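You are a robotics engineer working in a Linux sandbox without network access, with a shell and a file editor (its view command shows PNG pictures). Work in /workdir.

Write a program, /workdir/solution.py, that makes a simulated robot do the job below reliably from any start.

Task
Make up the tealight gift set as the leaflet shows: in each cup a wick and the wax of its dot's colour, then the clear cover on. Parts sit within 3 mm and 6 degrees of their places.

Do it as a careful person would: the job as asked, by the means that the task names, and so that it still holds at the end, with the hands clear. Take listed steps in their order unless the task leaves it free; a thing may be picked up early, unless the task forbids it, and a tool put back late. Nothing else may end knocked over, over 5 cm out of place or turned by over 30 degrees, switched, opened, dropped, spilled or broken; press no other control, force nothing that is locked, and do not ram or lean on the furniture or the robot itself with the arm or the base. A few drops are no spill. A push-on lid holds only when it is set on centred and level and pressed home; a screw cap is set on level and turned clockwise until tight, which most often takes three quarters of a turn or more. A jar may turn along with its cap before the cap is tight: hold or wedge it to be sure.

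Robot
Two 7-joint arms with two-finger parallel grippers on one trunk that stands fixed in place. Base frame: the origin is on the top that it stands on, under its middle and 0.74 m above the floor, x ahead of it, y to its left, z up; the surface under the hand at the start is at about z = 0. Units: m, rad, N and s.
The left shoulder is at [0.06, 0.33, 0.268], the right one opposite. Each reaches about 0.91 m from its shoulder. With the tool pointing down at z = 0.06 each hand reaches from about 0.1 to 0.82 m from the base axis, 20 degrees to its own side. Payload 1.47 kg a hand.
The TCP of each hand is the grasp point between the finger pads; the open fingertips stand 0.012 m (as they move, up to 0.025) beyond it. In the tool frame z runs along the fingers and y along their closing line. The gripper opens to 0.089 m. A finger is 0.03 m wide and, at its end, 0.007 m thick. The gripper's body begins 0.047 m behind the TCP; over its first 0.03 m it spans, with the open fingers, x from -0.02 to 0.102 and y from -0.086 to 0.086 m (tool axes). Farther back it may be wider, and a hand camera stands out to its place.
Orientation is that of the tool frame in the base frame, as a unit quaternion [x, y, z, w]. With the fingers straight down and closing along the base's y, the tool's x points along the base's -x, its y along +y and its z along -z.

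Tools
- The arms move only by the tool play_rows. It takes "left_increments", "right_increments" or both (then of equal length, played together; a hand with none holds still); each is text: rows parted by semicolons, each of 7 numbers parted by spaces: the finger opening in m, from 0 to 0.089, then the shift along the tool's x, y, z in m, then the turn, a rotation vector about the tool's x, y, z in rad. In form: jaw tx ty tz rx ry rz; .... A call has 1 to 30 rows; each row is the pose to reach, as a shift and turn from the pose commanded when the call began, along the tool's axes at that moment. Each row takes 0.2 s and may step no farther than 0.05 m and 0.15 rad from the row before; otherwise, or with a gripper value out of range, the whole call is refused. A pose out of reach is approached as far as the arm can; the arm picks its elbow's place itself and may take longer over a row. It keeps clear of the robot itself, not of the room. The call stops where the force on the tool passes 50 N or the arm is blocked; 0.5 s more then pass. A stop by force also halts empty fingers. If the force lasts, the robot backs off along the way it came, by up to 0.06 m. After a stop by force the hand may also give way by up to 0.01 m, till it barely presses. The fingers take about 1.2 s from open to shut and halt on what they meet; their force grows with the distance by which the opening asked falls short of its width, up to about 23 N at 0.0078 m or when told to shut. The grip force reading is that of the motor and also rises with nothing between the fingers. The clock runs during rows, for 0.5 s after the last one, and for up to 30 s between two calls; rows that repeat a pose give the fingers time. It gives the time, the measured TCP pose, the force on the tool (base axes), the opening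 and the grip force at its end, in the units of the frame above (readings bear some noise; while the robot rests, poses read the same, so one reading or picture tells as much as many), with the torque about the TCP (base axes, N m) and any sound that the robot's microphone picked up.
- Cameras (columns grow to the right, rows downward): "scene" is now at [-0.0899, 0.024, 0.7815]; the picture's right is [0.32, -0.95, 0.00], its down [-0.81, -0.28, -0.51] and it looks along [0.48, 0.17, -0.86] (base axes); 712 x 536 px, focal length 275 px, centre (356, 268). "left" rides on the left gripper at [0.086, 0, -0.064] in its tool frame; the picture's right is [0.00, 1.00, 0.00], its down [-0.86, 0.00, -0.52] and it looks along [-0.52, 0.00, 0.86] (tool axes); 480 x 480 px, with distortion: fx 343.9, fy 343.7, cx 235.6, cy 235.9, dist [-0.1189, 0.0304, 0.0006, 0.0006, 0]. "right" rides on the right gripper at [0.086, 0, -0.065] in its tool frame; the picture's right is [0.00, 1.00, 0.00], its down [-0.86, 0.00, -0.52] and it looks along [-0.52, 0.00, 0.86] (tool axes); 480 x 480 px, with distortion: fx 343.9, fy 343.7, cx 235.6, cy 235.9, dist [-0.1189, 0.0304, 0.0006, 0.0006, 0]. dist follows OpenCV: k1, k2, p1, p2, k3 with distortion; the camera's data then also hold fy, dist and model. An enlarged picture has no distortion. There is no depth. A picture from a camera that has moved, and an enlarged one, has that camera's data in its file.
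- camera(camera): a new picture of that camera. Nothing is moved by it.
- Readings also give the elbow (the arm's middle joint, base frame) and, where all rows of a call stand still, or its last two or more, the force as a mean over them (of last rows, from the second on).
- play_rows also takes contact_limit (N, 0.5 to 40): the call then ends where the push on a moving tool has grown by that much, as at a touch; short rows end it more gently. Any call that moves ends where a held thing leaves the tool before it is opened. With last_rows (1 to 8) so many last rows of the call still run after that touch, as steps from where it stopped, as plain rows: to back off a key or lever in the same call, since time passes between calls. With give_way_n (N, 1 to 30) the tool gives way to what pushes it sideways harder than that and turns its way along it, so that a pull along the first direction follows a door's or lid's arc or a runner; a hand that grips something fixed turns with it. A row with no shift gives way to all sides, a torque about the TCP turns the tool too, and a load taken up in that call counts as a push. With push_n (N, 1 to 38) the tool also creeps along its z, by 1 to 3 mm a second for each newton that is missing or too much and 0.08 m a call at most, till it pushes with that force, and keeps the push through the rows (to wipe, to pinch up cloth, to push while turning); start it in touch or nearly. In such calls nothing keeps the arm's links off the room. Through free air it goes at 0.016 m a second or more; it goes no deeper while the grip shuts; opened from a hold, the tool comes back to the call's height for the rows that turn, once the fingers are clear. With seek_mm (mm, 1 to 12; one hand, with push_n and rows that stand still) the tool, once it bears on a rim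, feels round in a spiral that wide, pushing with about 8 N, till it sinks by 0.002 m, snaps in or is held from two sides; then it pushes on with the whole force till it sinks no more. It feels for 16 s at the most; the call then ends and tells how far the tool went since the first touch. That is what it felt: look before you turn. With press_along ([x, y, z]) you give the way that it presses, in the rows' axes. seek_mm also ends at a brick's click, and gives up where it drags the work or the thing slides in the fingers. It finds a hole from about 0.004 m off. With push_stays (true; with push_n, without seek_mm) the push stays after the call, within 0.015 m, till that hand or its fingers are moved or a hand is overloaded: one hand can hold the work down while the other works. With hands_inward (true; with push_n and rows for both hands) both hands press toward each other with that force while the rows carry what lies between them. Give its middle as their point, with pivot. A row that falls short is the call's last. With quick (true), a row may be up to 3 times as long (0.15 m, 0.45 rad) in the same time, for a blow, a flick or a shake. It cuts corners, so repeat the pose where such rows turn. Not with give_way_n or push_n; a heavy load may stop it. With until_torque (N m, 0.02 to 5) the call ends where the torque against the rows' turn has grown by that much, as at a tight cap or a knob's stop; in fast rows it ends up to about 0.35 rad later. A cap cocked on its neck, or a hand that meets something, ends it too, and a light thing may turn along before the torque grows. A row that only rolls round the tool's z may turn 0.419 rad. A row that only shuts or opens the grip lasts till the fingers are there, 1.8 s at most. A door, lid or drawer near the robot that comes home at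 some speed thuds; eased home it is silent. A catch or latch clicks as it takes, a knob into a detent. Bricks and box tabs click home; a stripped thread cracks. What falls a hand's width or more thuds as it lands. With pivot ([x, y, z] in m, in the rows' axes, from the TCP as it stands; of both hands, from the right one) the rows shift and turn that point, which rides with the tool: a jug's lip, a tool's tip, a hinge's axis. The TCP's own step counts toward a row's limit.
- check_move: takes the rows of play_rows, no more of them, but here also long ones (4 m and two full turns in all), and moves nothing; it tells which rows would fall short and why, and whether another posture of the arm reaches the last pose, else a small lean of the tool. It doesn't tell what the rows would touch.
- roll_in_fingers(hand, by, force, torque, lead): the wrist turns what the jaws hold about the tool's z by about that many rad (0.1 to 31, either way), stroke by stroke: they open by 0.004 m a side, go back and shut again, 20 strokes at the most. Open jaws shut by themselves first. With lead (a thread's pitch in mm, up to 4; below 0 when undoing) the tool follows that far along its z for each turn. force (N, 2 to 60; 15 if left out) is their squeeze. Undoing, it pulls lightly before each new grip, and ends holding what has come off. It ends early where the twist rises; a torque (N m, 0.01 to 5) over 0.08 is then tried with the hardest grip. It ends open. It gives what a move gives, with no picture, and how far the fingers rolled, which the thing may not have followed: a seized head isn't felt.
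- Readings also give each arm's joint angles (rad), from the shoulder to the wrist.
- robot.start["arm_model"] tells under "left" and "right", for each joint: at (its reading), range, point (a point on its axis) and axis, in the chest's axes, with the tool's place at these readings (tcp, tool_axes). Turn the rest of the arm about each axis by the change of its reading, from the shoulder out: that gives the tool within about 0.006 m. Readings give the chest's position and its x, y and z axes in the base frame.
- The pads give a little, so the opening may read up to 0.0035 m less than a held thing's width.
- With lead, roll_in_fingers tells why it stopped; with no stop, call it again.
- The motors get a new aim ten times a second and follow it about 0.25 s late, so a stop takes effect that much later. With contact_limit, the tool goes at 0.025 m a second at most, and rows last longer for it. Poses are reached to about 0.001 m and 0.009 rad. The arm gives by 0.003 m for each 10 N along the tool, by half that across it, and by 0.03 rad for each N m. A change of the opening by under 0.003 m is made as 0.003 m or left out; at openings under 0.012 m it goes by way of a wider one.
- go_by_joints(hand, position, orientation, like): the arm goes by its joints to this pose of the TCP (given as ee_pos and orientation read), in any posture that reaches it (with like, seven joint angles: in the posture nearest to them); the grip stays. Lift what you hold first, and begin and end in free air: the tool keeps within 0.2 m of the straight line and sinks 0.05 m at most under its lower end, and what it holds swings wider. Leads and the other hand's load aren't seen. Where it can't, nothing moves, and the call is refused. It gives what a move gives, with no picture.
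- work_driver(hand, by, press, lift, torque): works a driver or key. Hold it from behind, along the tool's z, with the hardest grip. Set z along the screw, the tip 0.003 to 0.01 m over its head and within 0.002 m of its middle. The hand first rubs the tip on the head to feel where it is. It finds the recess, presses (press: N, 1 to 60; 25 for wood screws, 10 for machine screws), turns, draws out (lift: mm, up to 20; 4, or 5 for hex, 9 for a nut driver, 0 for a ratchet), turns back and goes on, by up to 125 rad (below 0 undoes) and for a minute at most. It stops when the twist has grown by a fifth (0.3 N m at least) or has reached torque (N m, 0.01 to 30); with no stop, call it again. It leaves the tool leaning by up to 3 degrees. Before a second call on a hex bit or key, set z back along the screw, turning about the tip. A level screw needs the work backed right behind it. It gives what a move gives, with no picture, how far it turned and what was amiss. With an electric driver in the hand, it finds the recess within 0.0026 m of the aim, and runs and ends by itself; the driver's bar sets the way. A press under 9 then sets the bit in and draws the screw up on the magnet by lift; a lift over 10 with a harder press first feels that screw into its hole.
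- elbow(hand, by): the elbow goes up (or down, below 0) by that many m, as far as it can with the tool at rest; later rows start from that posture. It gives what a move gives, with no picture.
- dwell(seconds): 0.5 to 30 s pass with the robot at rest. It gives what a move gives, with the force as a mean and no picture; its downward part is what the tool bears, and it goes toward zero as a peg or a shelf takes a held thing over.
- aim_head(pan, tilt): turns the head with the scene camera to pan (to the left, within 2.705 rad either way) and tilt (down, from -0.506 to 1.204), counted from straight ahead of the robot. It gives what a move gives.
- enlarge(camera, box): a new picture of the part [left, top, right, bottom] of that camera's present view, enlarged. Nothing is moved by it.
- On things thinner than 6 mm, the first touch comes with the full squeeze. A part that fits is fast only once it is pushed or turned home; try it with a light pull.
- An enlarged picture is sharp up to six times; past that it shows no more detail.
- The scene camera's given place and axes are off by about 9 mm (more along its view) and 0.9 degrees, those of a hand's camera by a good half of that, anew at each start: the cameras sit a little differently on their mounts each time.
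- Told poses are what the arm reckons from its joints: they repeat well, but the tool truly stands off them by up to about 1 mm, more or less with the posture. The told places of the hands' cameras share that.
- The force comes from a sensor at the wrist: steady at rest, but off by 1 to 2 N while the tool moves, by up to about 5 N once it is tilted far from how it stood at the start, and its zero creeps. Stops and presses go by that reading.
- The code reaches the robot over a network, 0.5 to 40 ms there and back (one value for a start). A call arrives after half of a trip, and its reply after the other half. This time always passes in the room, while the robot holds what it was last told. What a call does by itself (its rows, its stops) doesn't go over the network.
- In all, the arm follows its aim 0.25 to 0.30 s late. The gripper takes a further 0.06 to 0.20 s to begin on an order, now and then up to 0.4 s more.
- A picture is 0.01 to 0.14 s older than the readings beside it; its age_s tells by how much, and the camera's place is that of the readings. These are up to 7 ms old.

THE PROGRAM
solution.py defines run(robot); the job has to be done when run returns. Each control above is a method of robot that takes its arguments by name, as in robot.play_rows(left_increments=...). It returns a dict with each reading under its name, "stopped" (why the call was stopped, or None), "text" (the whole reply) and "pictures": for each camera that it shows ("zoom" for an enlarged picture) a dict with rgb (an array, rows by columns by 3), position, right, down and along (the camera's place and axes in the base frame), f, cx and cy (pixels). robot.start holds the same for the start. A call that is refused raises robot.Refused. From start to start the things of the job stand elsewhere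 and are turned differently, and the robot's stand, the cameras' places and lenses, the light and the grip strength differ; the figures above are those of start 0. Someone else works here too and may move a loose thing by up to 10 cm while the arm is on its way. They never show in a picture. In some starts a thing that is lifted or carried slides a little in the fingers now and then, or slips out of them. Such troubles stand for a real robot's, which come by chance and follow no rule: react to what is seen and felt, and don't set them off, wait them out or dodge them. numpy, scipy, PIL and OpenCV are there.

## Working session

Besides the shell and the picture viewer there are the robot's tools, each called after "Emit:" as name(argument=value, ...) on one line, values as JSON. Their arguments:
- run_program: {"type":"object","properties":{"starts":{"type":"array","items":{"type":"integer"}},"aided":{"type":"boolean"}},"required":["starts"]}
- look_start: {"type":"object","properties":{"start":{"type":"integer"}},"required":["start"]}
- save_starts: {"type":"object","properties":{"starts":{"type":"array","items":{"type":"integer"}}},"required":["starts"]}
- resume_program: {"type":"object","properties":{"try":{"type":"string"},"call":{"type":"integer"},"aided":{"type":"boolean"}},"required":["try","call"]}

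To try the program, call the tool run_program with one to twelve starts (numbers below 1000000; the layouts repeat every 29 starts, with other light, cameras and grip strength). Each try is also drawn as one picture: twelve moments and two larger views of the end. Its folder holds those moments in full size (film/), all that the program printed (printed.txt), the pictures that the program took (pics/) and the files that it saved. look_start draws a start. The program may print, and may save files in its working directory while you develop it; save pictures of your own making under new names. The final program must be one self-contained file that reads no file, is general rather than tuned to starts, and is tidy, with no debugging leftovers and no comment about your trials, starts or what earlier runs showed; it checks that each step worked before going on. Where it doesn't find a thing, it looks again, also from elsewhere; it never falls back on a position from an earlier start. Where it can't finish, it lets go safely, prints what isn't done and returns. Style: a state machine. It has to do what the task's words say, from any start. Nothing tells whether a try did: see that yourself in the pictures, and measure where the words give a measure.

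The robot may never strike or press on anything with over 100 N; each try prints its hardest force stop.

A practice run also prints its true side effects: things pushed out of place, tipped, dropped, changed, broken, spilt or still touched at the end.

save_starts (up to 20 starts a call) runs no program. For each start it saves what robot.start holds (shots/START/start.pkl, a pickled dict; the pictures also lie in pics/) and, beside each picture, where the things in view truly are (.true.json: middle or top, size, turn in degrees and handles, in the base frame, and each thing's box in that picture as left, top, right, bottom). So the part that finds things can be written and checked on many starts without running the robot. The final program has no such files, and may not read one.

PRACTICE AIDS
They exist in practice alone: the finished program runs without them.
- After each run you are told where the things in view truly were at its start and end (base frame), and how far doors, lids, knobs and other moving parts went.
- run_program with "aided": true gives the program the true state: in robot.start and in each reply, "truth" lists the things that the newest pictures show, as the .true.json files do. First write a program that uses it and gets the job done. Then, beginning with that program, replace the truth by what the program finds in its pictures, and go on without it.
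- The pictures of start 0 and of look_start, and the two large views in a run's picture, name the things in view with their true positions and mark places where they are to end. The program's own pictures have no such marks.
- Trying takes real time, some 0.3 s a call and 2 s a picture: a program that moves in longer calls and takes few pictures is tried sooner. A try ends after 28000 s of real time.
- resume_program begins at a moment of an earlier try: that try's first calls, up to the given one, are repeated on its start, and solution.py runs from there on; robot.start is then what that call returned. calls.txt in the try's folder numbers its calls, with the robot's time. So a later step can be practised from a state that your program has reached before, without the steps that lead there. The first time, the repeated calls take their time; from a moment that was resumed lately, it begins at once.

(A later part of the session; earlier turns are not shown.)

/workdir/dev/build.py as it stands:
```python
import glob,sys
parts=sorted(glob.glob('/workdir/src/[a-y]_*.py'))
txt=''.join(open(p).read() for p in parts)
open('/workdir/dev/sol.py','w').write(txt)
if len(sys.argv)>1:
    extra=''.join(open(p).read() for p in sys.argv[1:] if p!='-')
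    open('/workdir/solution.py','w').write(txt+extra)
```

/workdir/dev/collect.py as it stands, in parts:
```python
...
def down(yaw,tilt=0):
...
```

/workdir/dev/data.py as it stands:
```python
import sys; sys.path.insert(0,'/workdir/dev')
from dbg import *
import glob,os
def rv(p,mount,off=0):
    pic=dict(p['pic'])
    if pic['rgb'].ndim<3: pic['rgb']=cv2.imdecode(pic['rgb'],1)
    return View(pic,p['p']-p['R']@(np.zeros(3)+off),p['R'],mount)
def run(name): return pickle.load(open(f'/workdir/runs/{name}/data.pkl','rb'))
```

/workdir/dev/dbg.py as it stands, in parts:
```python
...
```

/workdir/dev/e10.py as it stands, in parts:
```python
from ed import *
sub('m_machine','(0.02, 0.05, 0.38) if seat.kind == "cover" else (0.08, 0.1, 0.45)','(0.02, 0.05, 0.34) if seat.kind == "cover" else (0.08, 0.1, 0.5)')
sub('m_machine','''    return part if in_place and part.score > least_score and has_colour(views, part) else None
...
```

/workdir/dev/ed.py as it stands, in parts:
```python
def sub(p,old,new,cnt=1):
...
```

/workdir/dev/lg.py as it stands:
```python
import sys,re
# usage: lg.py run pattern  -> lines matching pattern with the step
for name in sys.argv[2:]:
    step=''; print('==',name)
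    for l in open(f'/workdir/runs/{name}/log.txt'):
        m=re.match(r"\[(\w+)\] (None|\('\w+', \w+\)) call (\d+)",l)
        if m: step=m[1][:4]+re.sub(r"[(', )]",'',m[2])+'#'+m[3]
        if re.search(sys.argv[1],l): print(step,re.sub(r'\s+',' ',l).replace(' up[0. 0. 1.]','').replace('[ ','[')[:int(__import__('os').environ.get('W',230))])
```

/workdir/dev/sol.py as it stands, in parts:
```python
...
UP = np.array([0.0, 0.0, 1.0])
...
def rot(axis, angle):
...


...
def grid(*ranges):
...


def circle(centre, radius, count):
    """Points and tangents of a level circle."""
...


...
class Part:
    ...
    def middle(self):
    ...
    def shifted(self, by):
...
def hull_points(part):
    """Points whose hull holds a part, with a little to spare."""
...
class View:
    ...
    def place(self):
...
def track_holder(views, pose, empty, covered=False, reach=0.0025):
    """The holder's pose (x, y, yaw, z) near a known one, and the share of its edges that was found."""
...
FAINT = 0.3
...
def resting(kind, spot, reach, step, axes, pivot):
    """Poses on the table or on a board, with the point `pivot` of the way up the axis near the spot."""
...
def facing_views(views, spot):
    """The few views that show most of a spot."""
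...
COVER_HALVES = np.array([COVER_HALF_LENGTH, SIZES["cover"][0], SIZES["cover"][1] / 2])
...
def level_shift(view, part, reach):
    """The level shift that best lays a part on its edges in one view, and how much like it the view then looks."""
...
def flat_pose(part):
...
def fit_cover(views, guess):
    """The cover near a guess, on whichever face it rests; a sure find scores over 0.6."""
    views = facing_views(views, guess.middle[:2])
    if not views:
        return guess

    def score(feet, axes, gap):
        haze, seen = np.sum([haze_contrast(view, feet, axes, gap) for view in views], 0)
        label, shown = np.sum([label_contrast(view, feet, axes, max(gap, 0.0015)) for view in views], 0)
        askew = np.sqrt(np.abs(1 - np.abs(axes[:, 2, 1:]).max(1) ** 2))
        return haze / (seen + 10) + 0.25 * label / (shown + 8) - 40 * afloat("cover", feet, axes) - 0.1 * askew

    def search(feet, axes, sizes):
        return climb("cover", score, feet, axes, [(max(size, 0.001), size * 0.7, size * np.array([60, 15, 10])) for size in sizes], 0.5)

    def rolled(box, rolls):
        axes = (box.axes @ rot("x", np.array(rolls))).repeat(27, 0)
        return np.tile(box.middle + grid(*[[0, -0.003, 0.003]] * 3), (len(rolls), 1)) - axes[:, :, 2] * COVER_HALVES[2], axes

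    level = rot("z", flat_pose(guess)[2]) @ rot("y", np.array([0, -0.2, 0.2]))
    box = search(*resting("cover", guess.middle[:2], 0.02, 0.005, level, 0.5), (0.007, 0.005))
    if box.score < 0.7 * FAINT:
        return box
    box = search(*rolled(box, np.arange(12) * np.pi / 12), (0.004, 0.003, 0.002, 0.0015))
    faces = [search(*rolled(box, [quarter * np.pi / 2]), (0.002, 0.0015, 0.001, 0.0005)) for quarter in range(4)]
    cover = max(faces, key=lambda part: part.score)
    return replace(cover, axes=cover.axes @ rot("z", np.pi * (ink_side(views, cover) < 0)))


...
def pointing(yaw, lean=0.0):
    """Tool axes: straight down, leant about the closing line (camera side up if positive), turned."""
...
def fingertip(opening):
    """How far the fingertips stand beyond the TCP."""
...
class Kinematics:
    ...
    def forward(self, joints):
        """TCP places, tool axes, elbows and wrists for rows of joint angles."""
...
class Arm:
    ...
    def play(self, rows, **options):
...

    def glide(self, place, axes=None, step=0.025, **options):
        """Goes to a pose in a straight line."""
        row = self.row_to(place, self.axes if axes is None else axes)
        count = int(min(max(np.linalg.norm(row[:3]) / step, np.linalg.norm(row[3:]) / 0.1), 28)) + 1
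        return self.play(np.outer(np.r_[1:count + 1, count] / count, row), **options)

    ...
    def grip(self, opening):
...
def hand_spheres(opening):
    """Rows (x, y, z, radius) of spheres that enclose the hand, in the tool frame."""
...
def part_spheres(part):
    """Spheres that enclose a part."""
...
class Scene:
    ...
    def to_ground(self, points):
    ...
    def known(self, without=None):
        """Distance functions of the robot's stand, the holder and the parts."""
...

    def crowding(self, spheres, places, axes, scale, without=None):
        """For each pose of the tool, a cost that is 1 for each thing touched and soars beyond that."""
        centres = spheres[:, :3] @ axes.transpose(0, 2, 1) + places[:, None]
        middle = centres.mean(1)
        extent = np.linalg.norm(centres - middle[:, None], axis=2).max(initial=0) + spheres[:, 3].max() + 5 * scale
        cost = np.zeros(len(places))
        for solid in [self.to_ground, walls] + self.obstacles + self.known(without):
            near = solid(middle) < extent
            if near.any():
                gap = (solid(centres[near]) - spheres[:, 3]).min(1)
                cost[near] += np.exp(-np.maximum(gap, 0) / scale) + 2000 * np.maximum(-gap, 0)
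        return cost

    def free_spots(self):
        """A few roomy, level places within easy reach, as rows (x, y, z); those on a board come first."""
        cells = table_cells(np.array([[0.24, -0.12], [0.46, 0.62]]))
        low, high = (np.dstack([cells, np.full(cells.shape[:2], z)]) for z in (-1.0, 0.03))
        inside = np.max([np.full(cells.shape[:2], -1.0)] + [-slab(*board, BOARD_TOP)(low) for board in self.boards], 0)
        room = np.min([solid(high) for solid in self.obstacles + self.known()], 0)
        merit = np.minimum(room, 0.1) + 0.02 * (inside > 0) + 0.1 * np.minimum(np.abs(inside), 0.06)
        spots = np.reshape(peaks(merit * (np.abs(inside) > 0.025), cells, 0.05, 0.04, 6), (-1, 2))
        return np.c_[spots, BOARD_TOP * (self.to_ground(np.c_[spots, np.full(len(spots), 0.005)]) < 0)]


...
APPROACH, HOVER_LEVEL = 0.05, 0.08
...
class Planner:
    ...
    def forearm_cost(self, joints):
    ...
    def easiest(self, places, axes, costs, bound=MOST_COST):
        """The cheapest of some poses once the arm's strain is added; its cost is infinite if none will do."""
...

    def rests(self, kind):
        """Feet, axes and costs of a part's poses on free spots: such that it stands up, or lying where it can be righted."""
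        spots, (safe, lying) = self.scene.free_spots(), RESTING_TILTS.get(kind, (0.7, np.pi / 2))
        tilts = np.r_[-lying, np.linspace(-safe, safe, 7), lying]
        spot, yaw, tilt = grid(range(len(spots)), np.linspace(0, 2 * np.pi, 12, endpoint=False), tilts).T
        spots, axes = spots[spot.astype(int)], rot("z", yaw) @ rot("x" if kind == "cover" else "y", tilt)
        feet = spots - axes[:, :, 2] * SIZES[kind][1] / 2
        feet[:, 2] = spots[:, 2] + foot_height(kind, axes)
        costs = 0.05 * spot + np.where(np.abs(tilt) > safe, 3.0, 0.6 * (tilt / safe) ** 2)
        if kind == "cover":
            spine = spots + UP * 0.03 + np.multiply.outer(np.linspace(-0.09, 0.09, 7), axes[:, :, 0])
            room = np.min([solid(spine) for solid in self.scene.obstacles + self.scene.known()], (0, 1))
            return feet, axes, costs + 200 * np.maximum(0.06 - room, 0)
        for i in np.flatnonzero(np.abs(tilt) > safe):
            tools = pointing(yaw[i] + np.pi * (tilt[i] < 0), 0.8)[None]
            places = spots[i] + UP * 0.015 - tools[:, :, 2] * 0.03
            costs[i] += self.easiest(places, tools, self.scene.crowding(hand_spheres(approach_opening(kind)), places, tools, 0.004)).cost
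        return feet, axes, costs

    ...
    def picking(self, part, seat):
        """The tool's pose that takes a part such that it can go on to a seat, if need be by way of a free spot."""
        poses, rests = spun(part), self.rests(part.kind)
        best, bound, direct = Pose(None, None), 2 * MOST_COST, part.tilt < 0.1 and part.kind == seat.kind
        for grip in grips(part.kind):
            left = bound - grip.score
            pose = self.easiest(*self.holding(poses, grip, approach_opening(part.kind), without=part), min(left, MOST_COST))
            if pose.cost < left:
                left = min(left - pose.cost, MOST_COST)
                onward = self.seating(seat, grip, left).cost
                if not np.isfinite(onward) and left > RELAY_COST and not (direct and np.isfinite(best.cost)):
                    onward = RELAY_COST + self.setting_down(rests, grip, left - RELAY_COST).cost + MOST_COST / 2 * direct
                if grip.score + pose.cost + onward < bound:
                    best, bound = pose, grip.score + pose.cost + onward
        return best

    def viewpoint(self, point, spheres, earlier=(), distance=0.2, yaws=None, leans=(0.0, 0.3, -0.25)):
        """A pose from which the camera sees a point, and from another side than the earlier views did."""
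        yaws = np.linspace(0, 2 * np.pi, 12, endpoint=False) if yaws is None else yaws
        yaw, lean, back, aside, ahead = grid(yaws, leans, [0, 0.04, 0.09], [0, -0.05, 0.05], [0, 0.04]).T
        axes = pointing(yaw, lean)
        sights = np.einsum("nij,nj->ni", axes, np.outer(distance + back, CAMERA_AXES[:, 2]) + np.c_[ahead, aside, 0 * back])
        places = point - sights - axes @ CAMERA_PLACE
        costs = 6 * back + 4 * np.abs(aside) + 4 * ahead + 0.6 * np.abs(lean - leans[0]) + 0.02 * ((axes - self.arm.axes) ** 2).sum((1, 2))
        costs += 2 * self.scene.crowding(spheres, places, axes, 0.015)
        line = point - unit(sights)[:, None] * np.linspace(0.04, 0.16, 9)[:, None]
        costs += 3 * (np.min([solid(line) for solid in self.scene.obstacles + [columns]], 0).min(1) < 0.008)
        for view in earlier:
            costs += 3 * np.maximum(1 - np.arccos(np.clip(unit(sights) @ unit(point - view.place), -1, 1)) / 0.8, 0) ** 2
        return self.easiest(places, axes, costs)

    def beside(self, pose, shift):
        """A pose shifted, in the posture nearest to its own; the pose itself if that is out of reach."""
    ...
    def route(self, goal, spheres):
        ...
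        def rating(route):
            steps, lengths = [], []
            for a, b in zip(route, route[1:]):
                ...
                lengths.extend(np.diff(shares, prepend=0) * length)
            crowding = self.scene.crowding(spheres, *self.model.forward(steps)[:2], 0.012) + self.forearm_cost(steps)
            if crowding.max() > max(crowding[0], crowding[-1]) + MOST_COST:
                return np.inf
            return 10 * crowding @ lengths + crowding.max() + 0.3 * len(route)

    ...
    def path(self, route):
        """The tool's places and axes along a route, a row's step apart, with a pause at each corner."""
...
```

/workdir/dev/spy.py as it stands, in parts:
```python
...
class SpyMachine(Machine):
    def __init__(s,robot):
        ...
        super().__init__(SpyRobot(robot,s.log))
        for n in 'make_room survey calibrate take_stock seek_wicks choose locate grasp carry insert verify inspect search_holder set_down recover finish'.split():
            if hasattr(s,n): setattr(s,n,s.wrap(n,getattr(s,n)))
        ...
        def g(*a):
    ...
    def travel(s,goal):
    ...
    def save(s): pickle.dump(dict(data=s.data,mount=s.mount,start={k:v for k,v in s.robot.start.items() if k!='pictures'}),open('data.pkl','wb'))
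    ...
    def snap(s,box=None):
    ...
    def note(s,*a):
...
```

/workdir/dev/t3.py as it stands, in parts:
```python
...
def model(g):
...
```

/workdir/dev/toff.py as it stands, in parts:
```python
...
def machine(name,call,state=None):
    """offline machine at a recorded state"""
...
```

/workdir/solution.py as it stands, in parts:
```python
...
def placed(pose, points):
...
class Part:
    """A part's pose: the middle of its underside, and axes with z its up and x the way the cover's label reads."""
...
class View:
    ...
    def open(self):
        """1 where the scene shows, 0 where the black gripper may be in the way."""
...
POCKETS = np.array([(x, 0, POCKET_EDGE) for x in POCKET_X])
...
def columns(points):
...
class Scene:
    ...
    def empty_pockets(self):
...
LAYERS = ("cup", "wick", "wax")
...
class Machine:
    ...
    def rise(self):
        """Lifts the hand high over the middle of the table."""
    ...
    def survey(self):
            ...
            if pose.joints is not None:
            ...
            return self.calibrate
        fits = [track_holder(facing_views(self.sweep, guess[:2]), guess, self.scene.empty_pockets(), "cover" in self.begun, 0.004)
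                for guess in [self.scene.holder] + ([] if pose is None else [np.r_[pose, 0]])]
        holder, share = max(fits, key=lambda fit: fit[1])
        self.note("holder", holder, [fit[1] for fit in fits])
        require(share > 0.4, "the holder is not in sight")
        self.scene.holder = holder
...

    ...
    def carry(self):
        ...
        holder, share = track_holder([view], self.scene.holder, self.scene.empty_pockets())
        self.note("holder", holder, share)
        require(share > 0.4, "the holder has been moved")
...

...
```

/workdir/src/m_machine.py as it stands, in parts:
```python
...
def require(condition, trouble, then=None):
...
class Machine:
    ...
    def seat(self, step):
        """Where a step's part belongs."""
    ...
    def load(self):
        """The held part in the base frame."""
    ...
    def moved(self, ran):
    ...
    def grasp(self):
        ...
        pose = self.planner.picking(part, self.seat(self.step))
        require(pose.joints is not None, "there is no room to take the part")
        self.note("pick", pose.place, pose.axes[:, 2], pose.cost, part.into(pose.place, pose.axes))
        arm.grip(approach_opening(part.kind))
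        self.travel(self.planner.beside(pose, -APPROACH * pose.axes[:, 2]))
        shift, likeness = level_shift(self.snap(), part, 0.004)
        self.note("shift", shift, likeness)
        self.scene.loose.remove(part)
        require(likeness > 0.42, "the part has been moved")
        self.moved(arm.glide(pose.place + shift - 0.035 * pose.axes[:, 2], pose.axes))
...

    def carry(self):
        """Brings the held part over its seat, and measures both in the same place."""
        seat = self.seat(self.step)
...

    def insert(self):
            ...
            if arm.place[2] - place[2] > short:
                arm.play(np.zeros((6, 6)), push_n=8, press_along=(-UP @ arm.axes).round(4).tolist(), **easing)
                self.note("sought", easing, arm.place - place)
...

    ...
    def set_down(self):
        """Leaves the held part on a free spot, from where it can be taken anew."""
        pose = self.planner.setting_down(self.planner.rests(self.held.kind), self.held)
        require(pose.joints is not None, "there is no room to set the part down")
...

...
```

```bash
cd /workdir/dev && cp -r ../src src_bak7 && cat tcov.py; W=200 python3 lg.py 'SETBACK|DROP|holder \[|loose|close look|on holder' 020_start244 | tail -32 | cut -c1-260
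```

```text
from data import *
import multiprocessing as mp, sys
cv2.setNumThreads(1)
def f(p,T):
    e=((p.middle-T['centre'])*1000).round(1) if T else None
    if e is not None and np.abs(e).max()>20: return f"<far {p.middle.round(2)} s{p.score:.2f}>"
    return f"<err{e} up{p.up.round(2)} pitch{p.axes[2,0]:.2f} dyaw{np.degrees(wrap(flat_pose(p)[2]-np.radians(T['yaw']))):.0f} s{p.score:.2f}>"
def job(name):
    D=run(name); out=[]; L=D['data']
    S=[i for i,d in enumerate(L) if d['state']=='survey' and len(d['pics'])>5]
    for i in ([S[0]] if sys.argv[2]=='first' else S[-int(sys.argv[2][4:]):] if sys.argv[2].startswith('last') else []):
        d=L[i]; m=Machine(type('R',(),dict(start=D['start']))); m.mount[:]=D['mount']
        m.sweep=V=[rv(p,m.mount) for p in d['pics']]; T=[t for p in d['pics'] for t in p['truth'] if 'cover' in t['name']][0]
        m.scene.holder=L[min(i+2,len(L)-1)]['holder']; m.map_obstacles()
        t=time.time(); C=[c for c in candidates(V,'cover',WORK_AREA,m.taken) if m.scene.to_holder(c.middle*[1,1,0])>0]
        far=[round(float(c.score),2) for c in C if np.linalg.norm(c.middle-T['centre'])>0.02]
        out.append(f"{name[-3:]} {d['call']} t{T['tilt']} {f(C[0],T)} far{far[:2]} {time.time()-t:.0f}s")
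    for d in L if sys.argv[2]=='locate' else []:
        if d['state']=='locate' and d['part'][0]=='cover' and d['pics']:
            V=[rv(p,D['mount']) for p in d['pics']]; T=[t for p in d['pics'] for t in p['truth'] if 'cover' in t['name']][0]
            t=time.time(); c=measure(V,Part(*d['part']))
            out.append(f"{name[-3:]} {d['call']} t{T['tilt']} {f(c,T)} {time.time()-t:.0f}s")
    return out
names=sorted(os.path.basename(n) for a in sys.argv[1].split(',') for n in glob.glob('/workdir/runs/'+a))
with mp.Pool(2) as pool:
    for r in pool.imap(job,names):
        for l in r: print(l.replace('  ',' '))
insecoverNone#832  DROP [0.32 0.17 0.18] -0.0 True 
survcoverNone#836  holder [0.341 0.181 2.2942 0.0007] [0.610, 0.601] [([0.344, 0.185, 0.012], 131.0)] 
takecoverNone#872  loose 1 missing [] ['<cover [252.5 95.7 27. ] up[-0.01 -0.07 -1. ] t176 s0.94 err[0.5 -0.3 -1. ] t176>'] 
set_coverNone#889  !! SETBACK the move was cut short w 0.048 
survcoverNone#892  holder [0.3406 0.1812 2.2927 0.0001] [0.407] [([0.344, 0.185, 0.012], 131.0)] 
takecoverNone#930  close look <cover [431.3 188.3 36.8] up[-0.08 0.06 -1. ] t174 s0.43> <cover [442.5 213.2 51. ] up[0.06 0.18 0.98] t11 s0.20> 
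takecoverNone#930  close look <cover [373.3 217.2 40.2] up[0.11 -0.98 -0.19] t101 s0.35> <cover [379.1 227.3 39.7] up[-0.06 0.26 -0.96] t164 s0.42 err[4.1 -2.7 -17.3] t154> 
takecoverNone#930  close look <cover [361.6 233.5 49.5] up[-0.15 -0.2 -0.97] t165 s0.31 err[-13.4 3.5 -7.5] t154> <cover [377.5 227.6 35.4] up[0.05 -0.99 -0.11] t96 s0.41> 
searcoverNone#949  on holder [<cover [333.2 291.5 69.5] up[-0.2 0.35 -0.91] t156 s0.42>, <cover [364.7 178.9 69.1] up[0.3 -0.05 -0.95] t162 s0.42>, <cover [342.8 165.7 48.6] up[0.14 -0.12 -0.98] t169 s0.42>, <cover [33
searcoverNone#949  loose 0 missing ['cover'] [] 
searcoverNone#949  !! SETBACK no such part is in sight w 0.0888 
survcoverNone#963  holder [0.3406 0.1817 2.2961 0.0001] [0.393] [([0.344, 0.185, 0.012], 131.0)] 
survcoverNone#963  !! SETBACK the holder is not in sight w 0.0888 
survcoverNone#992  holder [0.3407 0.1818 2.2921 0.0003] [0.291] [([0.344, 0.185, 0.012], 131.0)] 
survcoverNone#992  !! SETBACK the holder is not in sight w 0.0888 
survcoverNone#1021  holder [0.3407 0.181 2.2931 -0. ] [0.430] [([0.344, 0.185, 0.012], 131.0)] 
takecoverNone#1060  loose 1 missing [] ['<cover [374.6 229.6 54.8] up[-0.18 -0.38 -0.91] t155 s0.72 err[-0.4 -0.4 -2.2] t154>'] 
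locacoverNone#1060  !! SETBACK the part is not where it was w 0.0888 
survcoverNone#1068  holder [0.3407 0.1812 2.2949 0.0002] [0.353] [([0.344, 0.185, 0.012], 131.0)] 
survcoverNone#1068  !! SETBACK the holder is not in sight w 0.0888 
survcoverNone#1100  holder [0.3407 0.1816 2.2933 -0. ] [0.408] [([0.344, 0.185, 0.012], 131.0)] 
takecoverNone#1134  close look <cover [357.4 236.9 30.1] up[-0.02 0.02 -1. ] t178 s0.32> <cover [376. 226.5 37.8] up[-0.18 0.93 -0.33] t109 s0.48 err[1. -3.5 -19.2] t154> 
searcoverNone#1140  on holder [<cover [375.6 229.7 57. ] up[-0.21 -0.38 -0.9 ] t155 s0.86 err[0.6 -0.3 -0. ] t154>, <cover [375.7 228.1 58.4] up[-0.19 -0.22 -0.96] t163 s0.61 err[0.7 -1.9 1.4] t154>, <cover [490.6 262.1
searcoverNone#1140  close look <cover [375.6 229.7 57. ] up[-0.21 -0.38 -0.9 ] t155 s0.86 err[0.6 -0.3 -0. ] t154> <cover [378.4 227.2 36.1] up[0.04 -1. -0.09] t95 s0.42> 
searcoverNone#1140  loose 0 missing ['cover'] [] 
searcoverNone#1140  !! SETBACK no such part is in sight w 0.0888 
survcoverNone#1160  holder [0.3404 0.1818 2.2936 -0. ] [0.269] [([0.344, 0.185, 0.012], 131.0)] 
survcoverNone#1160  !! SETBACK the holder is not in sight w 0.0888 
survcoverNone#1189  holder [0.3409 0.1809 2.2941 0.0002] [0.465] [([0.344, 0.185, 0.012], 131.0)] 
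takecoverNone#1227  close look <cover [372.4 237. 32.7] up[0.03 -0.27 -0.96] t164 s0.38> <cover [375.8 229.9 57.6] up[-0.21 -0.37 -0.9 ] t155 s0.75 err[0.8 -0.1 0.6] t154> 
takecoverNone#1227  loose 1 missing [] ['<cover [375.8 229.9 57.6] up[-0.21 -0.37 -0.9 ] t155 s0.75 err[0.8 -0.1 0.6] t154>'] 
locacoverNone#1233  !! SETBACK the part is not where it was w 0.0888 
```

```bash
cd /workdir/dev && W=230 python3 lg.py 'SETBACK|DROP|loose|close look|located|shift' 020_start247 | awk '/DROP/{f=1} f' | head -40 | cut -c1-260; cat data.py
```

```text
insecoverNone#576  DROP [0.3 0.31 0.2 ] 0.0 True 
takecoverNone#616  close look <cover [393. 344.5 33. ] up[0.18 -0.02 -0.98] t170 s0.34> <cover [379.9 324.7 45.1] up[-0.2 -0.07 -0.98] t168 s0.30> 
takecoverNone#616  close look <cover [459.9 393.8 61.2] up[0.24 -0.27 -0.93] t159 s0.34> <cover [451.9 389.7 38.6] up[-0.04 0.08 -1. ] t175 s0.28> 
searcoverNone#629  close look <cover [327.4 405.6 23.9] up[0.01 0. -1. ] t180 s0.59 err[0.4 -0.4 0.9] t180> <cover [327.6 405.4 23.6] up[-0. 0.01 -1. ] t179 s0.66 err[0.6 -0.6 0.6] t180> 
searcoverNone#629  loose 1 missing [] ['<cover [327.6 405.4 23.6] up[-0. 0.01 -1. ] t179 s0.66 err[0.6 -0.6 0.6] t180>'] 
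locacoverNone#647  located <cover [327.8 405.9 23.2] up[-0. -0.01 -1. ] t180 s0.66 err[0.8 -0.1 0.2] t180> 
grascoverNone#653  shift [-0.0006 -0.0006 0. ] 0.365 
grascoverNone#653  !! SETBACK the part has been moved w 0.0646 
takecoverNone#695  close look <cover [307.7 -330. 40.5] up[-0.12 -0.19 -0.97] t167 s0.41> <cover [320.3 -304.5 35.7] up[-0.1 -0.07 -0.99] t173 s0.29> 
takecoverNone#695  close look <cover [356.1 398.9 50.5] up[-0.1 -0.95 -0.3 ] t107 s0.30> <cover [375.9 401.1 48.9] up[-0.12 -0.98 -0.16] t99 s0.38> 
searcoverNone#707  close look <cover [334.6 275.1 31.8] up[0.06 0.29 -0.96] t163 s0.56> <cover [343.2 294.9 23.4] up[0. -0. -1.] t180 s0.57> 
searcoverNone#707  loose 0 missing ['cover'] [] 
searcoverNone#707  !! SETBACK no such part is in sight w 0.089 
takecoverNone#762  loose 1 missing [] ['<cover [326.8 405.4 23.8] up[0. -0.01 -1. ] t179 s0.61 err[-0.2 -0.6 0.8] t180>'] 
locacoverNone#762  located <cover [327.6 405.9 24.1] up[-0.01 0.01 -1. ] t179 s0.66 err[0.6 -0.1 1.1] t180> 
grascoverNone#769  shift [0.0003 -0.0003 0. ] 0.359 
grascoverNone#769  !! SETBACK the part has been moved w 0.0646 
takecoverNone#815  close look <cover [466.6 244.2 44.5] up[0.06 -0.13 -0.99] t172 s0.45> <cover [471.8 238.6 30.6] up[0.02 -0. 1. ] t1 s0.16> 
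searcoverNone#822  close look <cover [345. 295.4 24.4] up[-0.01 -0.05 -1. ] t177 s0.51> <cover [354. 268. 30.4] up[0.09 0.31 -0.95] t161 s0.50> 
searcoverNone#822  loose 0 missing ['cover'] [] 
searcoverNone#822  !! SETBACK no such part is in sight w 0.089 
takecoverNone#881  close look <cover [298.2 406.2 31.7] up[0.1 0.98 -0.2 ] t101 s0.32> <cover [319.4 406.7 24.1] up[0.01 -0.01 -1. ] t179 s0.44 err[-7.6 0.7 1.1] t180> 
searcoverNone#887  close look <cover [347.5 293.6 38.7] up[0.02 0.15 -0.99] t171 s0.59> <cover [356.4 291.6 28.1] up[-0.06 -0.2 -0.98] t168 s0.39> 
searcoverNone#887  loose 0 missing ['cover'] [] 
searcoverNone#887  !! SETBACK no such part is in sight w 0.089 
takecoverNone#943  loose 1 missing [] ['<cover [326.4 405.5 24.2] up[0.01 -0.01 -1. ] t179 s0.60 err[-0.6 -0.5 1.2] t180>'] 
locacoverNone#943  located <cover [327.4 405.4 24.3] up[-0.01 0.02 -1. ] t179 s0.65 err[0.4 -0.6 1.3] t180> 
grascoverNone#949  shift [0.0019 0.0003 0. ] 0.355 
grascoverNone#949  !! SETBACK the part has been moved w 0.0646 
searcoverNone#992  loose 0 missing ['cover'] [] 
searcoverNone#992  !! SETBACK no such part is in sight w 0.089 
searcoverNone#1043  close look <cover [351.7 402.8 24.7] up[0. -0.03 -1. ] t178 s0.54> <cover [326.9 405.8 23.8] up[-0. -0.03 -1. ] t178 s0.59 err[-0.1 -0.2 0.8] t180> 
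searcoverNone#1043  loose 0 missing ['cover'] [] 
searcoverNone#1043  !! SETBACK no such part is in sight w 0.089 
takecoverNone#1100  close look <cover [387.4 330.6 47.9] up[-0.2 -0.17 -0.97] t165 s0.31> <cover [384.5 320.5 39.6] up[-0.05 -0.06 -1. ] t176 s0.45> 
searcoverNone#1106  loose 0 missing ['cover'] [] 
searcoverNone#1106  !! SETBACK no such part is in sight w 0.089 
import sys; sys.path.insert(0,'/workdir/dev')
from dbg import *
import glob,os
def rv(p,mount,off=0):
    pic=dict(p['pic'])
    if pic['rgb'].ndim<3: pic['rgb']=cv2.imdecode(pic['rgb'],1)
    return View(pic,p['p']-p['R']@(np.zeros(3)+off),p['R'],mount)
def run(name): return pickle.load(open(f'/workdir/runs/{name}/data.pkl','rb'))
```

```bash
cd /workdir/dev && cat ed.py && cat > e21.py <<'E'
from ed import *
sub('m_machine','''        require(pose.joints is not None, "there is no room to take the part")
''','''        require(pose.joints is not None, "there is no room to take the part", self.drag if part.kind == "cover" else None)
''')
sub('m_machine','''        shift, likeness = level_shift(self.snap(), part, 0.004)
''','''        self.goal = pose
        shift, likeness = level_shift(self.snap(), part, 0.004)
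''')
sub('m_machine','''require(likeness > 0.42, "the part has been moved")''','''require(likeness > (0.3 if part.kind == "cover" else 0.42), "the part has been moved")''')
sub('m_machine','''    def carry(self):
''','''    def drag(self):
        """Draws the cover clear of what it lies against: the shut fingers press on it, or dip into it if it lies on its label."""
        arm, part = self.arm, self.part
        hollow = part.tilt > 2.4
        pose, way = self.planner.dragging(part, 0.02 * hollow)
        self.note("drag", pose.place, pose.axes, pose.cost, way)
        require(pose.joints is not None, "there is no room to draw the cover clear")
        arm.grip(0)
        self.travel(self.planner.beside(pose, UP * APPROACH))
        self.goal = pose
        self.moved(arm.glide(pose.place + UP * 0.03, pose.axes))
        arm.glide(pose.place - UP * 0.005, pose.axes, contact_limit=3)
        self.note("pressed", arm.place - pose.place)
        require(arm.place[2] < pose.place[2] + 0.008, "the fingers met something")
        arm.shift(way, step=0.004, **({"contact_limit": 6} if hollow else arm.pressing(4)))
        self.note("dragged", arm.place - pose.place)
        self.moved(arm.shift(UP * 0.06))
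        part.foot = part.foot + way / 2
        return self.locate

    def carry(self):
''')
sub('m_machine','''arm.play(np.zeros((6, 6)), push_n=8, press_along=(-UP @ arm.axes).round(4).tolist(), **easing)''','''arm.play(np.zeros((6, 6)), **arm.pressing(8), **easing)''')
sub('k_arm','''    def glide(self''','''    def pressing(self, force):
        """Options for a move that keeps pressing straight down."""
        return {"push_n": force, "press_along": (-UP @ self.axes).round(4).tolist()}

    def glide(self''')
sub('l_plan','''    def viewpoint(self''','''    def dragging(self, cover, dip):
        """The tool's pose with the shut fingertips on the cover's top, or `dip` under it, and the shift that gives it most room."""
        ways = circle(0, 0.04, 16)[0]
        way = ways[self.scene.crowding(part_spheres(cover), ways, np.tile(np.eye(3), (len(ways), 1, 1)), 0.03, cover).argmin()]
        yaw, lean, along = grid(np.linspace(0, 2 * np.pi, 24, endpoint=False), np.arange(-2, 5) * 0.15, [0, -0.04, 0.04]).T
        axes, spheres = pointing(yaw, lean), hand_spheres(0)
        tips = cover.middle + np.outer(along, cover.axes[:, 0]) + UP * (np.abs(cover.axes[2, 1:]) @ COVER_HALVES[1:] - dip)
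        places = tips - axes[:, :, 2] * fingertip(0) + UP * 0.015 * np.abs(axes[:, 2:, 0])
        costs = sum(self.scene.crowding(spheres, places + shift, axes, 0.004, cover) for shift in (0, way)) / 2
        return self.easiest(places, axes, costs + 2 * lean ** 2 + 20 * np.abs(along)), way

    def viewpoint(self''')
sub('l_plan','''    def rests(self, kind):
        """Feet, axes and costs of a part's poses on free spots: such that it stands up, or lying where it can be righted."""
        spots,''','''    def rests(self, part):
        """Feet, axes and costs of a part's poses on free spots: such that it stands up, or lying where it can be righted."""
        kind = part.kind
        spots,''')
sub('l_plan','''costs = 0.05 * spot + np.where(''','''costs = 0.05 * spot + 2 * np.linalg.norm(spots - part.foot, axis=1) + np.where(''')
sub('l_plan','self.rests(part.kind)','self.rests(part)')
sub('m_machine','self.planner.rests(self.held.kind)','self.planner.rests(self.load())')
sub('l_plan','''            crowding = self.scene.crowding(spheres, *self.model.forward(steps)[:2], 0.012) + self.forearm_cost(steps)
''','''            places, axes = self.model.forward(steps)[:2]
            crowding = self.scene.crowding(spheres, places, axes, 0.012) + self.forearm_cost(steps)
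''')
sub('l_plan','''crowding.max() + 0.3 * len(route)''','''crowding.max() + 0.3 * len(route) + 3 * places[:, 2].max()''')
sub('g_room','''    level = rot("z", flat_pose(guess)[2]) @ rot("y", np.array([0, -0.2, 0.2]))
    box = search(*resting("cover", guess.middle[:2], 0.02, 0.005, level, 0.5), (0.007, 0.005))
    if box.score < 0.7 * FAINT:
        return box
    box = search(*rolled(box, np.arange(12) * np.pi / 12), (0.004, 0.003, 0.002, 0.0015))
    faces = [search(*rolled(box, [quarter * np.pi / 2]), (0.002, 0.0015, 0.001, 0.0005)) for quarter in range(4)]
''','''    leans = np.array([[0, 0], [-0.2, 0], [0.2, 0], *grid([-0.25, 0, 0.25], [-0.4, 0.4])])
    axes = rot("z", flat_pose(guess)[2]) @ rot("y", leans[:, 0]) @ rot("x", leans[:, 1])
    box = search(*resting("cover", guess.middle[:2], 0.02, 0.005, axes, 0.5), (0.007, 0.005))
    if box.score < 0.7 * FAINT:
        return box
    boxes = [search(*rolled(start, np.arange(12) * np.pi / 12), (0.004, 0.003, 0.002, 0.0015)) for start in (box, guess)]
    box = max(boxes, key=lambda part: part.score)
    faces = [search(*rolled(box, [quarter * np.pi / 2]), (0.002, 0.0015, 0.001, 0.0005)) for quarter in range(4)]
''')
E
python3 e21.py && sed -i 's/ carry insert verify/ drag carry insert verify/' spy.py && cd .. && python3 dev/build.py && cd dev && cat > t21.py <<'E'
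from toff import *
for a in ['020_start258:1074','020_start255:1073','020_start249:887']:
    name,call=a.split(':'); m,d=machine(name,int(call),'grasp'); t=time.time()
    p=m.part; pose,way=m.planner.dragging(p,0.02*(p.tilt>2.4)); print(a,p.middle,p.tilt,p.axes[:,0],pose.place,pose.axes[:,[0,2]].T,pose.cost,way,round(time.time()-t))
    q=p.shifted(way); m.scene.loose=[q]; pose=m.planner.picking(q,m.seat(m.step)); print('  then',pose.cost)
E
python3 t21.py; python3 tcov.py '020_start244' locate;  python3 tcov.py '020_start244,020_start247' last6
```

```text
def sub(p,old,new,cnt=1):
    p='/workdir/src/'+p.replace('.py','')+'.py'; s=open(p).read(); assert s.count(old)>=1,(p,old); open(p,'w').write(s.replace(old,new,cnt))
def between(p,a,b,new):
    p='/workdir/src/'+p.replace('.py','')+'.py'; s=open(p).read(); i=s.index(a); j=s.index(b,i) if b else len(s); open(p,'w').write(s[:i]+new+s[j:])
020_start258:1074 [0.2575 0.4373 0.0323] 0.0049299345963962505 [0.991  0.134  0.0012] [0.261  0.4382 0.0815] [[ 0.9551  0.2559 -0.1494]
 [-0.1443 -0.0387 -0.9888]] 0.12321495484113447 [ 0.0283 -0.0283  0.    ] 0
  then 0.11709412543166928
020_start255:1073 [0.3368 0.5149 0.038 ] 1.5921019968320909 [-0.9998  0.0114  0.0168] [0.3368 0.5149 0.0894] [[ 0.2588 -0.9659  0.    ]
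 [ 0.      0.     -1.    ]] 0.10916438062055918 [ 0.0283 -0.0283  0.    ] 0
  then 1.1211590628816628
020_start249:887 [ 0.4535 -0.0298  0.0303] 2.941297624561268 [ 0.0382 -0.999  -0.024 ] [ 0.4535 -0.0298  0.0623] [[-0. -1.  0.]
 [ 0.  0. -1.]] 0.12303884769927102 [-0.   -0.04  0.  ] 0
  then 7.899659236209956
244 648 t0 <err[-0.1 -0.8 1.1] up[-0.01 0.01 1. ] pitch0.01 dyaw0 s1.01> 2s
244 709 t169 <err[ 0.4 -1.3 -1.5] up[-0.17 0.01 -0.99] pitch0.00 dyaw-0 s0.82> 2s
244 733 t90 <err[0.4 0.8 0.8] up[-0.53 0.85 -0. ] pitch0.01 dyaw0 s0.90> 2s
244 785 t90 <err[0.4 0.4 0.9] up[-0.53 0.85 -0.02] pitch0.01 dyaw180 s0.98> 2s
244 809 t0 <err[ 0. -0.1 1.2] up[-0.01 -0.  1. ] pitch-0.01 dyaw0 s0.96> 2s
244 872 t176 <err[ 0.9 -0.2 -0.8] up[ 0.  -0.06 -1. ] pitch0.03 dyaw180 s0.85> 2s
244 1060 t154 <err[ 0.1 -0.5 0.2] up[-0.2 -0.39 -0.9 ] pitch-0.26 dyaw-180 s0.63> 2s
244 1233 t154 <err[ 0.7 -0.6 0.6] up[-0.2 -0.4 -0.89] pitch0.26 dyaw0 s0.82> 2s
244 992 t154 <err[ -0.3 -7.5 -14.8] up[-0.15 0.95 -0.28] pitch-0.01 dyaw4 s0.46> far[0.36, 0.18] 12s
244 1021 t154 <err[-0.1 -0.4 -1.8] up[-0.19 -0.37 -0.91] pitch-0.24 dyaw-180 s0.74> far[0.36, 0.32] 18s
244 1068 t154 <err[ 0.8 -0.7 1.5] up[-0.21 -0.4 -0.89] pitch-0.27 dyaw-180 s0.80> far[0.36, 0.19] 19s
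244 1100 t154 <err[ -2.2 -2. -10. ] up[-0.04 -0.31 -0.95] pitch-0.08 dyaw-178 s0.43> far[0.31, 0.28] 19s
244 1160 t154 <err[ -0.9 -4.3 -16.1] up[ 0.03 -0.3 -0.95] pitch-0.02 dyaw-176 s0.48> far[0.41, 0.21] 18s
244 1189 t154 <err[-0. -0.4 -1.9] up[-0.19 -0.37 -0.91] pitch-0.24 dyaw-180 s0.75> far[0.39, 0.35] 18s
247 776 t180 <err[ 0.9 -0.9 1.1] up[-0.  -0.03 -1. ] pitch0.00 dyaw-179 s0.49> far[0.42, 0.42] 23s
247 843 t180 <err[ 7.6 -1.5 1.5] up[-0.01 0.  -1. ] pitch-0.01 dyaw180 s0.47> far[0.34, 0.32] 19s
247 908 t180 <err[-0.7 -0.3 0.9] up[ 0.01 -0.  -1. ] pitch-0.01 dyaw0 s0.60> far[0.44, 0.38] 19s
247 956 t180 <err[-0.3 -0.2 0.8] up[ 0.01 0.  -1. ] pitch-0.01 dyaw0 s0.59> far[0.4, 0.36] 30s
247 1006 t180 <err[ 0.3 -1.1 0.8] up[ 0.  -0.01 -1. ] pitch0.01 dyaw-180 s0.49> far[0.42, 0.42] 17s
247 1063 t180 <err[-0.2 -1.  2.3] up[-0.02 0.01 -1. ] pitch-0.02 dyaw-180 s0.51> far[0.37, 0.33] 15s
```

```bash
cd /workdir/dev && cat > e22.py <<'E'
from ed import *
sub('l_plan','''        way = ways[self.scene.crowding(part_spheres(cover), ways, np.tile(np.eye(3), (len(ways), 1, 1)), 0.03, cover).argmin()]
''','''        room = self.scene.room(part_spheres(cover)[:, None, :3] + ways, cover)
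        blocked = self.scene.to_ground(hull_points(cover)[:, None] + ways + UP * 0.004).min(0) < 0
        way = ways[(room.min(0) + 0.2 * room.mean(0) - 0.015 * blocked).argmax()]
''')
sub('l_plan','''    def crowding(self''','''    def room(self, points, without=None):
        """Distance from all that stands on the table and the boards."""
        return np.min([solid(points) for solid in self.obstacles + self.known(without)], 0)

    def crowding(self''')
sub('l_plan','''        room = np.min([solid(high) for solid in self.obstacles + self.known()], 0)
        merit = np.minimum(room, 0.1)''','''        merit = np.minimum(self.room(high), 0.1)''')
sub('l_plan','''            room = np.min([solid(spine) for solid in self.scene.obstacles + self.scene.known()], (0, 1))
            return feet, axes, costs + 200 * np.maximum(0.06 - room, 0)''','''            return feet, axes, costs + 200 * np.maximum(0.06 - self.scene.room(spine).min(0), 0)''')
E
python3 e22.py; cd .. && python3 dev/build.py && cd dev; python3 t21.py; cat build.py; cat > t22.py <<'E'
from data import *
import multiprocessing as mp
cv2.setNumThreads(1)
def job(name):
    D=run(name); L=D['data']; out=[]
    S=[i for i,d in enumerate(L) if d['state']=='survey' and len(d['pics'])>5 and d['colours']]
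    for i in S[-2:]:
        d=L[i]; V=[rv(p,D['mount']) for p in d['pics']]; h=d['holder']; em=[k for k in range(4) if ('cup',k) not in d['seated']]
        cov=d['step'] and d['step'][0]=='cover'
        f=lambda g: round(float(track_holder(facing_views(V,g[:2]),g,em,cov,0.004)[1]),2)
        out.append((name[-3:],f(h),[f(h+np.r_[s,0]) for s in ([0.01,0,0],[0,0.012,0],[0.03,0.02,0.1],[-0.05,0.06,0],[0.051*np.cos(h[2]),0.051*np.sin(h[2]),0],[0,0,0.2])]))
    return out
with mp.Pool(2) as p:
    for r in p.imap(job,sorted(os.path.basename(n) for n in glob.glob('/workdir/runs/020_*'))):
        for l in r: print(l)
E
python3 t22.py
```

```text
020_start258:1074 [0.2575 0.4373 0.0323] 0.0049299345963962505 [0.991  0.134  0.0012] [0.261  0.4382 0.0815] [[ 0.9551  0.2559 -0.1494]
 [-0.1443 -0.0387 -0.9888]] 0.12321046498799447 [ 0.0153 -0.037   0.    ] 0
  then 0.1063839012742733
020_start255:1073 [0.3368 0.5149 0.038 ] 1.5921019968320909 [-0.9998  0.0114  0.0168] [0.3368 0.5149 0.0894] [[ 0.2588 -0.9659  0.    ]
 [ 0.      0.     -1.    ]] 0.10910838732924764 [-0.   -0.04  0.  ] 0
  then 0.22385608783004568
020_start249:887 [ 0.4535 -0.0298  0.0303] 2.941297624561268 [ 0.0382 -0.999  -0.024 ] [ 0.4535 -0.0298  0.0623] [[-0. -1.  0.]
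 [ 0.  0. -1.]] 0.10209945500019779 [-0.04  0.    0.  ] 0
  then 0.41831634618623564
import glob,sys
parts=sorted(glob.glob('/workdir/src/[a-y]_*.py'))
txt=''.join(open(p).read() for p in parts)
open('/workdir/dev/sol.py','w').write(txt)
if len(sys.argv)>1:
    extra=''.join(open(p).read() for p in sys.argv[1:] if p!='-')
    open('/workdir/solution.py','w').write(txt+extra)
('244', 0.27, [0.16, 0.2, 0.13, 0.17, 0.22, 0.14])
('244', 0.46, [0.19, 0.16, 0.13, 0.18, 0.31, 0.19])
('247', 0.67, [0.36, 0.34, 0.09, 0.12, 0.41, 0.13])
('247', 0.45, [0.46, 0.29, 0.11, 0.09, 0.34, 0.15])
('248', 0.38, [0.59, 0.11, 0.08, 0.19, 0.24, 0.19])
('248', 0.55, [0.27, 0.13, 0.14, 0.17, 0.41, 0.15])
('249', 0.66, [0.17, 0.21, 0.1, 0.14, 0.48, 0.14])
('249', 0.49, [0.11, 0.13, 0.13, 0.14, 0.37, 0.18])
('251', 0.61, [0.29, 0.18, 0.09, 0.09, 0.48, 0.12])
('251', 0.55, [0.37, 0.22, 0.09, 0.08, 0.42, 0.15])
('254', 0.45, [0.33, 0.38, 0.13, 0.1, 0.35, 0.16])
('254', 0.49, [0.13, 0.26, 0.09, 0.09, 0.4, 0.1])
('255', 0.6, [0.19, 0.2, 0.1, 0.07, 0.44, 0.16])
('255', 0.55, [0.21, 0.21, 0.13, 0.12, 0.4, 0.17])
('257', 0.41, [0.19, 0.3, 0.12, 0.06, 0.12, 0.12])
('257', 0.46, [0.16, 0.18, 0.15, 0.17, 0.29, 0.14])
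('258', 0.48, [0.25, 0.21, 0.16, 0.1, 0.48, 0.15])
('258', 0.57, [0.31, 0.19, 0.15, 0.1, 0.5, 0.1])
```

```bash
cd /workdir/dev && cat > e23.py <<'E'
from ed import *
sub('m_machine','''        fits = [track_holder(facing_views(self.sweep, guess[:2]), guess, self.scene.empty_pockets(), "cover" in self.begun, 0.004)
                for guess in [self.scene.holder] + ([] if pose is None else [np.r_[pose, 0]])]
''','''        guesses = [*(self.scene.holder + grid(*[[-0.007, 0, 0.007]] * 2, [0], [0])), *([] if pose is None else [np.r_[pose, 0]])]
        fits = [track_holder(facing_views(self.sweep, guess[:2]), guess, self.scene.empty_pockets(), "cover" in self.begun, 0.004)
                for guess in guesses]
''')
sub('m_machine','''require(share > 0.4, "the holder is not in sight")''','''require(share > 0.25, "the holder is not in sight")''')
sub('m_machine','''self.note("holder", holder, [fit[1] for fit in fits])''','''self.note("holder", holder, share)''')
E
python3 e23.py; cat > mkres.py <<'E'
# python3 mkres.py RUN CALL [extra files]: solution.py that resumes with the recorded knowledge
import sys,subprocess,base64
from data import *
name,call=sys.argv[1],int(sys.argv[2]); D=run(name); L=D['data']
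d=[e for e in L if e['call']<=call][-1]
begun={e['step'][0] for e in L if e['call']<=call and e['state']=='carry'}
st=dict(mount=D['mount'],holder=d['holder'],colours=d['colours'],seated=d['seated'],begun=begun,step=d['step'],start={k:D['start'][k] for k in('arm_model','chest axes','chest position')})
open('/workdir/dev/res.py','w').write(f'''
import base64
ST=pickle.loads(base64.b64decode({base64.b64encode(pickle.dumps(st))!r}))
def run(robot):
    for k,v in ST['start'].items(): robot.start[k]=v
    m=SpyMachine(robot); m.mount[:]=ST['mount']; m.scene.holder=ST['holder']; m.colours=ST['colours']; m.begun=ST['begun']; m.step=ST['step']
    m.scene.seated={{k:Part(*p) for k,p in ST['seated'].items()}}
    m.steps=[*product(LAYERS,np.argsort(columns(placed(m.scene.holder,POCKETS))).tolist()),("cover",None)]
    m.make_room=lambda: m.rise() or m.survey
    try: m.run()
    except KeyboardInterrupt: print('CAP')
    finally: m.save()
    print('calls',m.robot.n,'real',round(time.time()-m.t0))
''')
subprocess.run(['python3','/workdir/dev/build.py','/workdir/dev/spy.py','/workdir/dev/res.py'])
print(d['state'],d['step'],d['held'],begun,len(d['seated']))
E
python3 mkres.py 020_start255 1073; sed -n 1070,1075p ../runs/020_start255/calls.txt
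```

```text
recover ('cover', None) None {'cover', 'wax', 'cup', 'wick'} 12
1070 1828.3 s camera
1071 1831.5 s play_rows
1072 1832.5 s dwell
1073 1832.5 s camera
1074 1835.0 s play_rows
1075 1836.0 s play_rows
```

Emit:
resume_program(try="020_start255", call=1073, aided=true)

```text
start 255: the program ran to its end; ended at 2284 s after 242 calls; force stops 0; side effects: none; picture: runs/021_start255/film.png
truly, at the start (base frame, m): tealight holder middle [0.265, 0.143, 0.012], turned -86.0 degrees; deep metal cup middle [0.288, 0.338, 0.019], turned -166.0 degrees; pressed wax blank middle [0.333, -0.086, 0.021], turned -32.0 degrees; deep metal cup middle [0.35, 0.403, 0.019], turned -75.0 degrees; pressed wax blank middle [0.251, -0.14, 0.021], turned 59.0 degrees; deep metal cup middle [0.429, 0.392, 0.019], turned 17.0 degrees; pressed wax blank middle [0.32, -0.175, 0.021], turned 90.0 degrees; deep metal cup middle [0.377, 0.297, 0.019], turned 3.0 degrees; pressed wax blank middle [0.27, -0.022, 0.021], turned -132.0 degrees; clear cover middle [0.401, -0.135, 0.032], turned -90.0 degrees; gift set leaflet middle [0.594, 0.126, 0.133], turned -84.0 degrees; wax board middle [0.325, -0.135, 0.005], turned -90.0 degrees; folded teal t-shirt middle [0.379, -0.429, 0.029], turned -89.0 degrees; folded teal t-shirt middle [0.396, -0.424, 0.009], turned -91.0 degrees; cup board middle [0.326, 0.4, 0.005], turned -83.0 degrees
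truly, at the end (base frame, m): tealight holder middle [0.265, 0.143, 0.012], turned -86.0 degrees; deep metal cup middle [0.265, 0.219, 0.026], turned 149.0 degrees; waxed wick middle [0.275, 0.069, 0.038], turned 98.0 degrees; pressed wax blank middle [0.265, 0.219, 0.031], turned -107.0 degrees; deep metal cup middle [0.269, 0.169, 0.026], turned -150.0 degrees; pressed wax blank middle [0.269, 0.168, 0.031], turned 104.0 degrees; deep metal cup middle [0.272, 0.118, 0.026], turned -13.0 degrees; waxed wick middle [0.265, 0.218, 0.038], turned 126.0 degrees; pressed wax blank middle [0.272, 0.118, 0.031], turned 75.0 degrees; deep metal cup middle [0.276, 0.068, 0.026], turned -100.0 degrees; pressed wax blank middle [0.275, 0.068, 0.031], turned -115.0 degrees; clear cover middle [0.271, 0.143, 0.039], turned -86.0 degrees; cup board middle [0.326, 0.4, 0.005], turned -83.0 degrees; gift set leaflet middle [0.594, 0.126, 0.133], turned -84.0 degrees
the cover: no such part is in sight
the cover: there is no room to take the part
the cover: there is no room to take the part
the cover: there is no room to take the part
The gift set is made up.
calls 242 real 547
```

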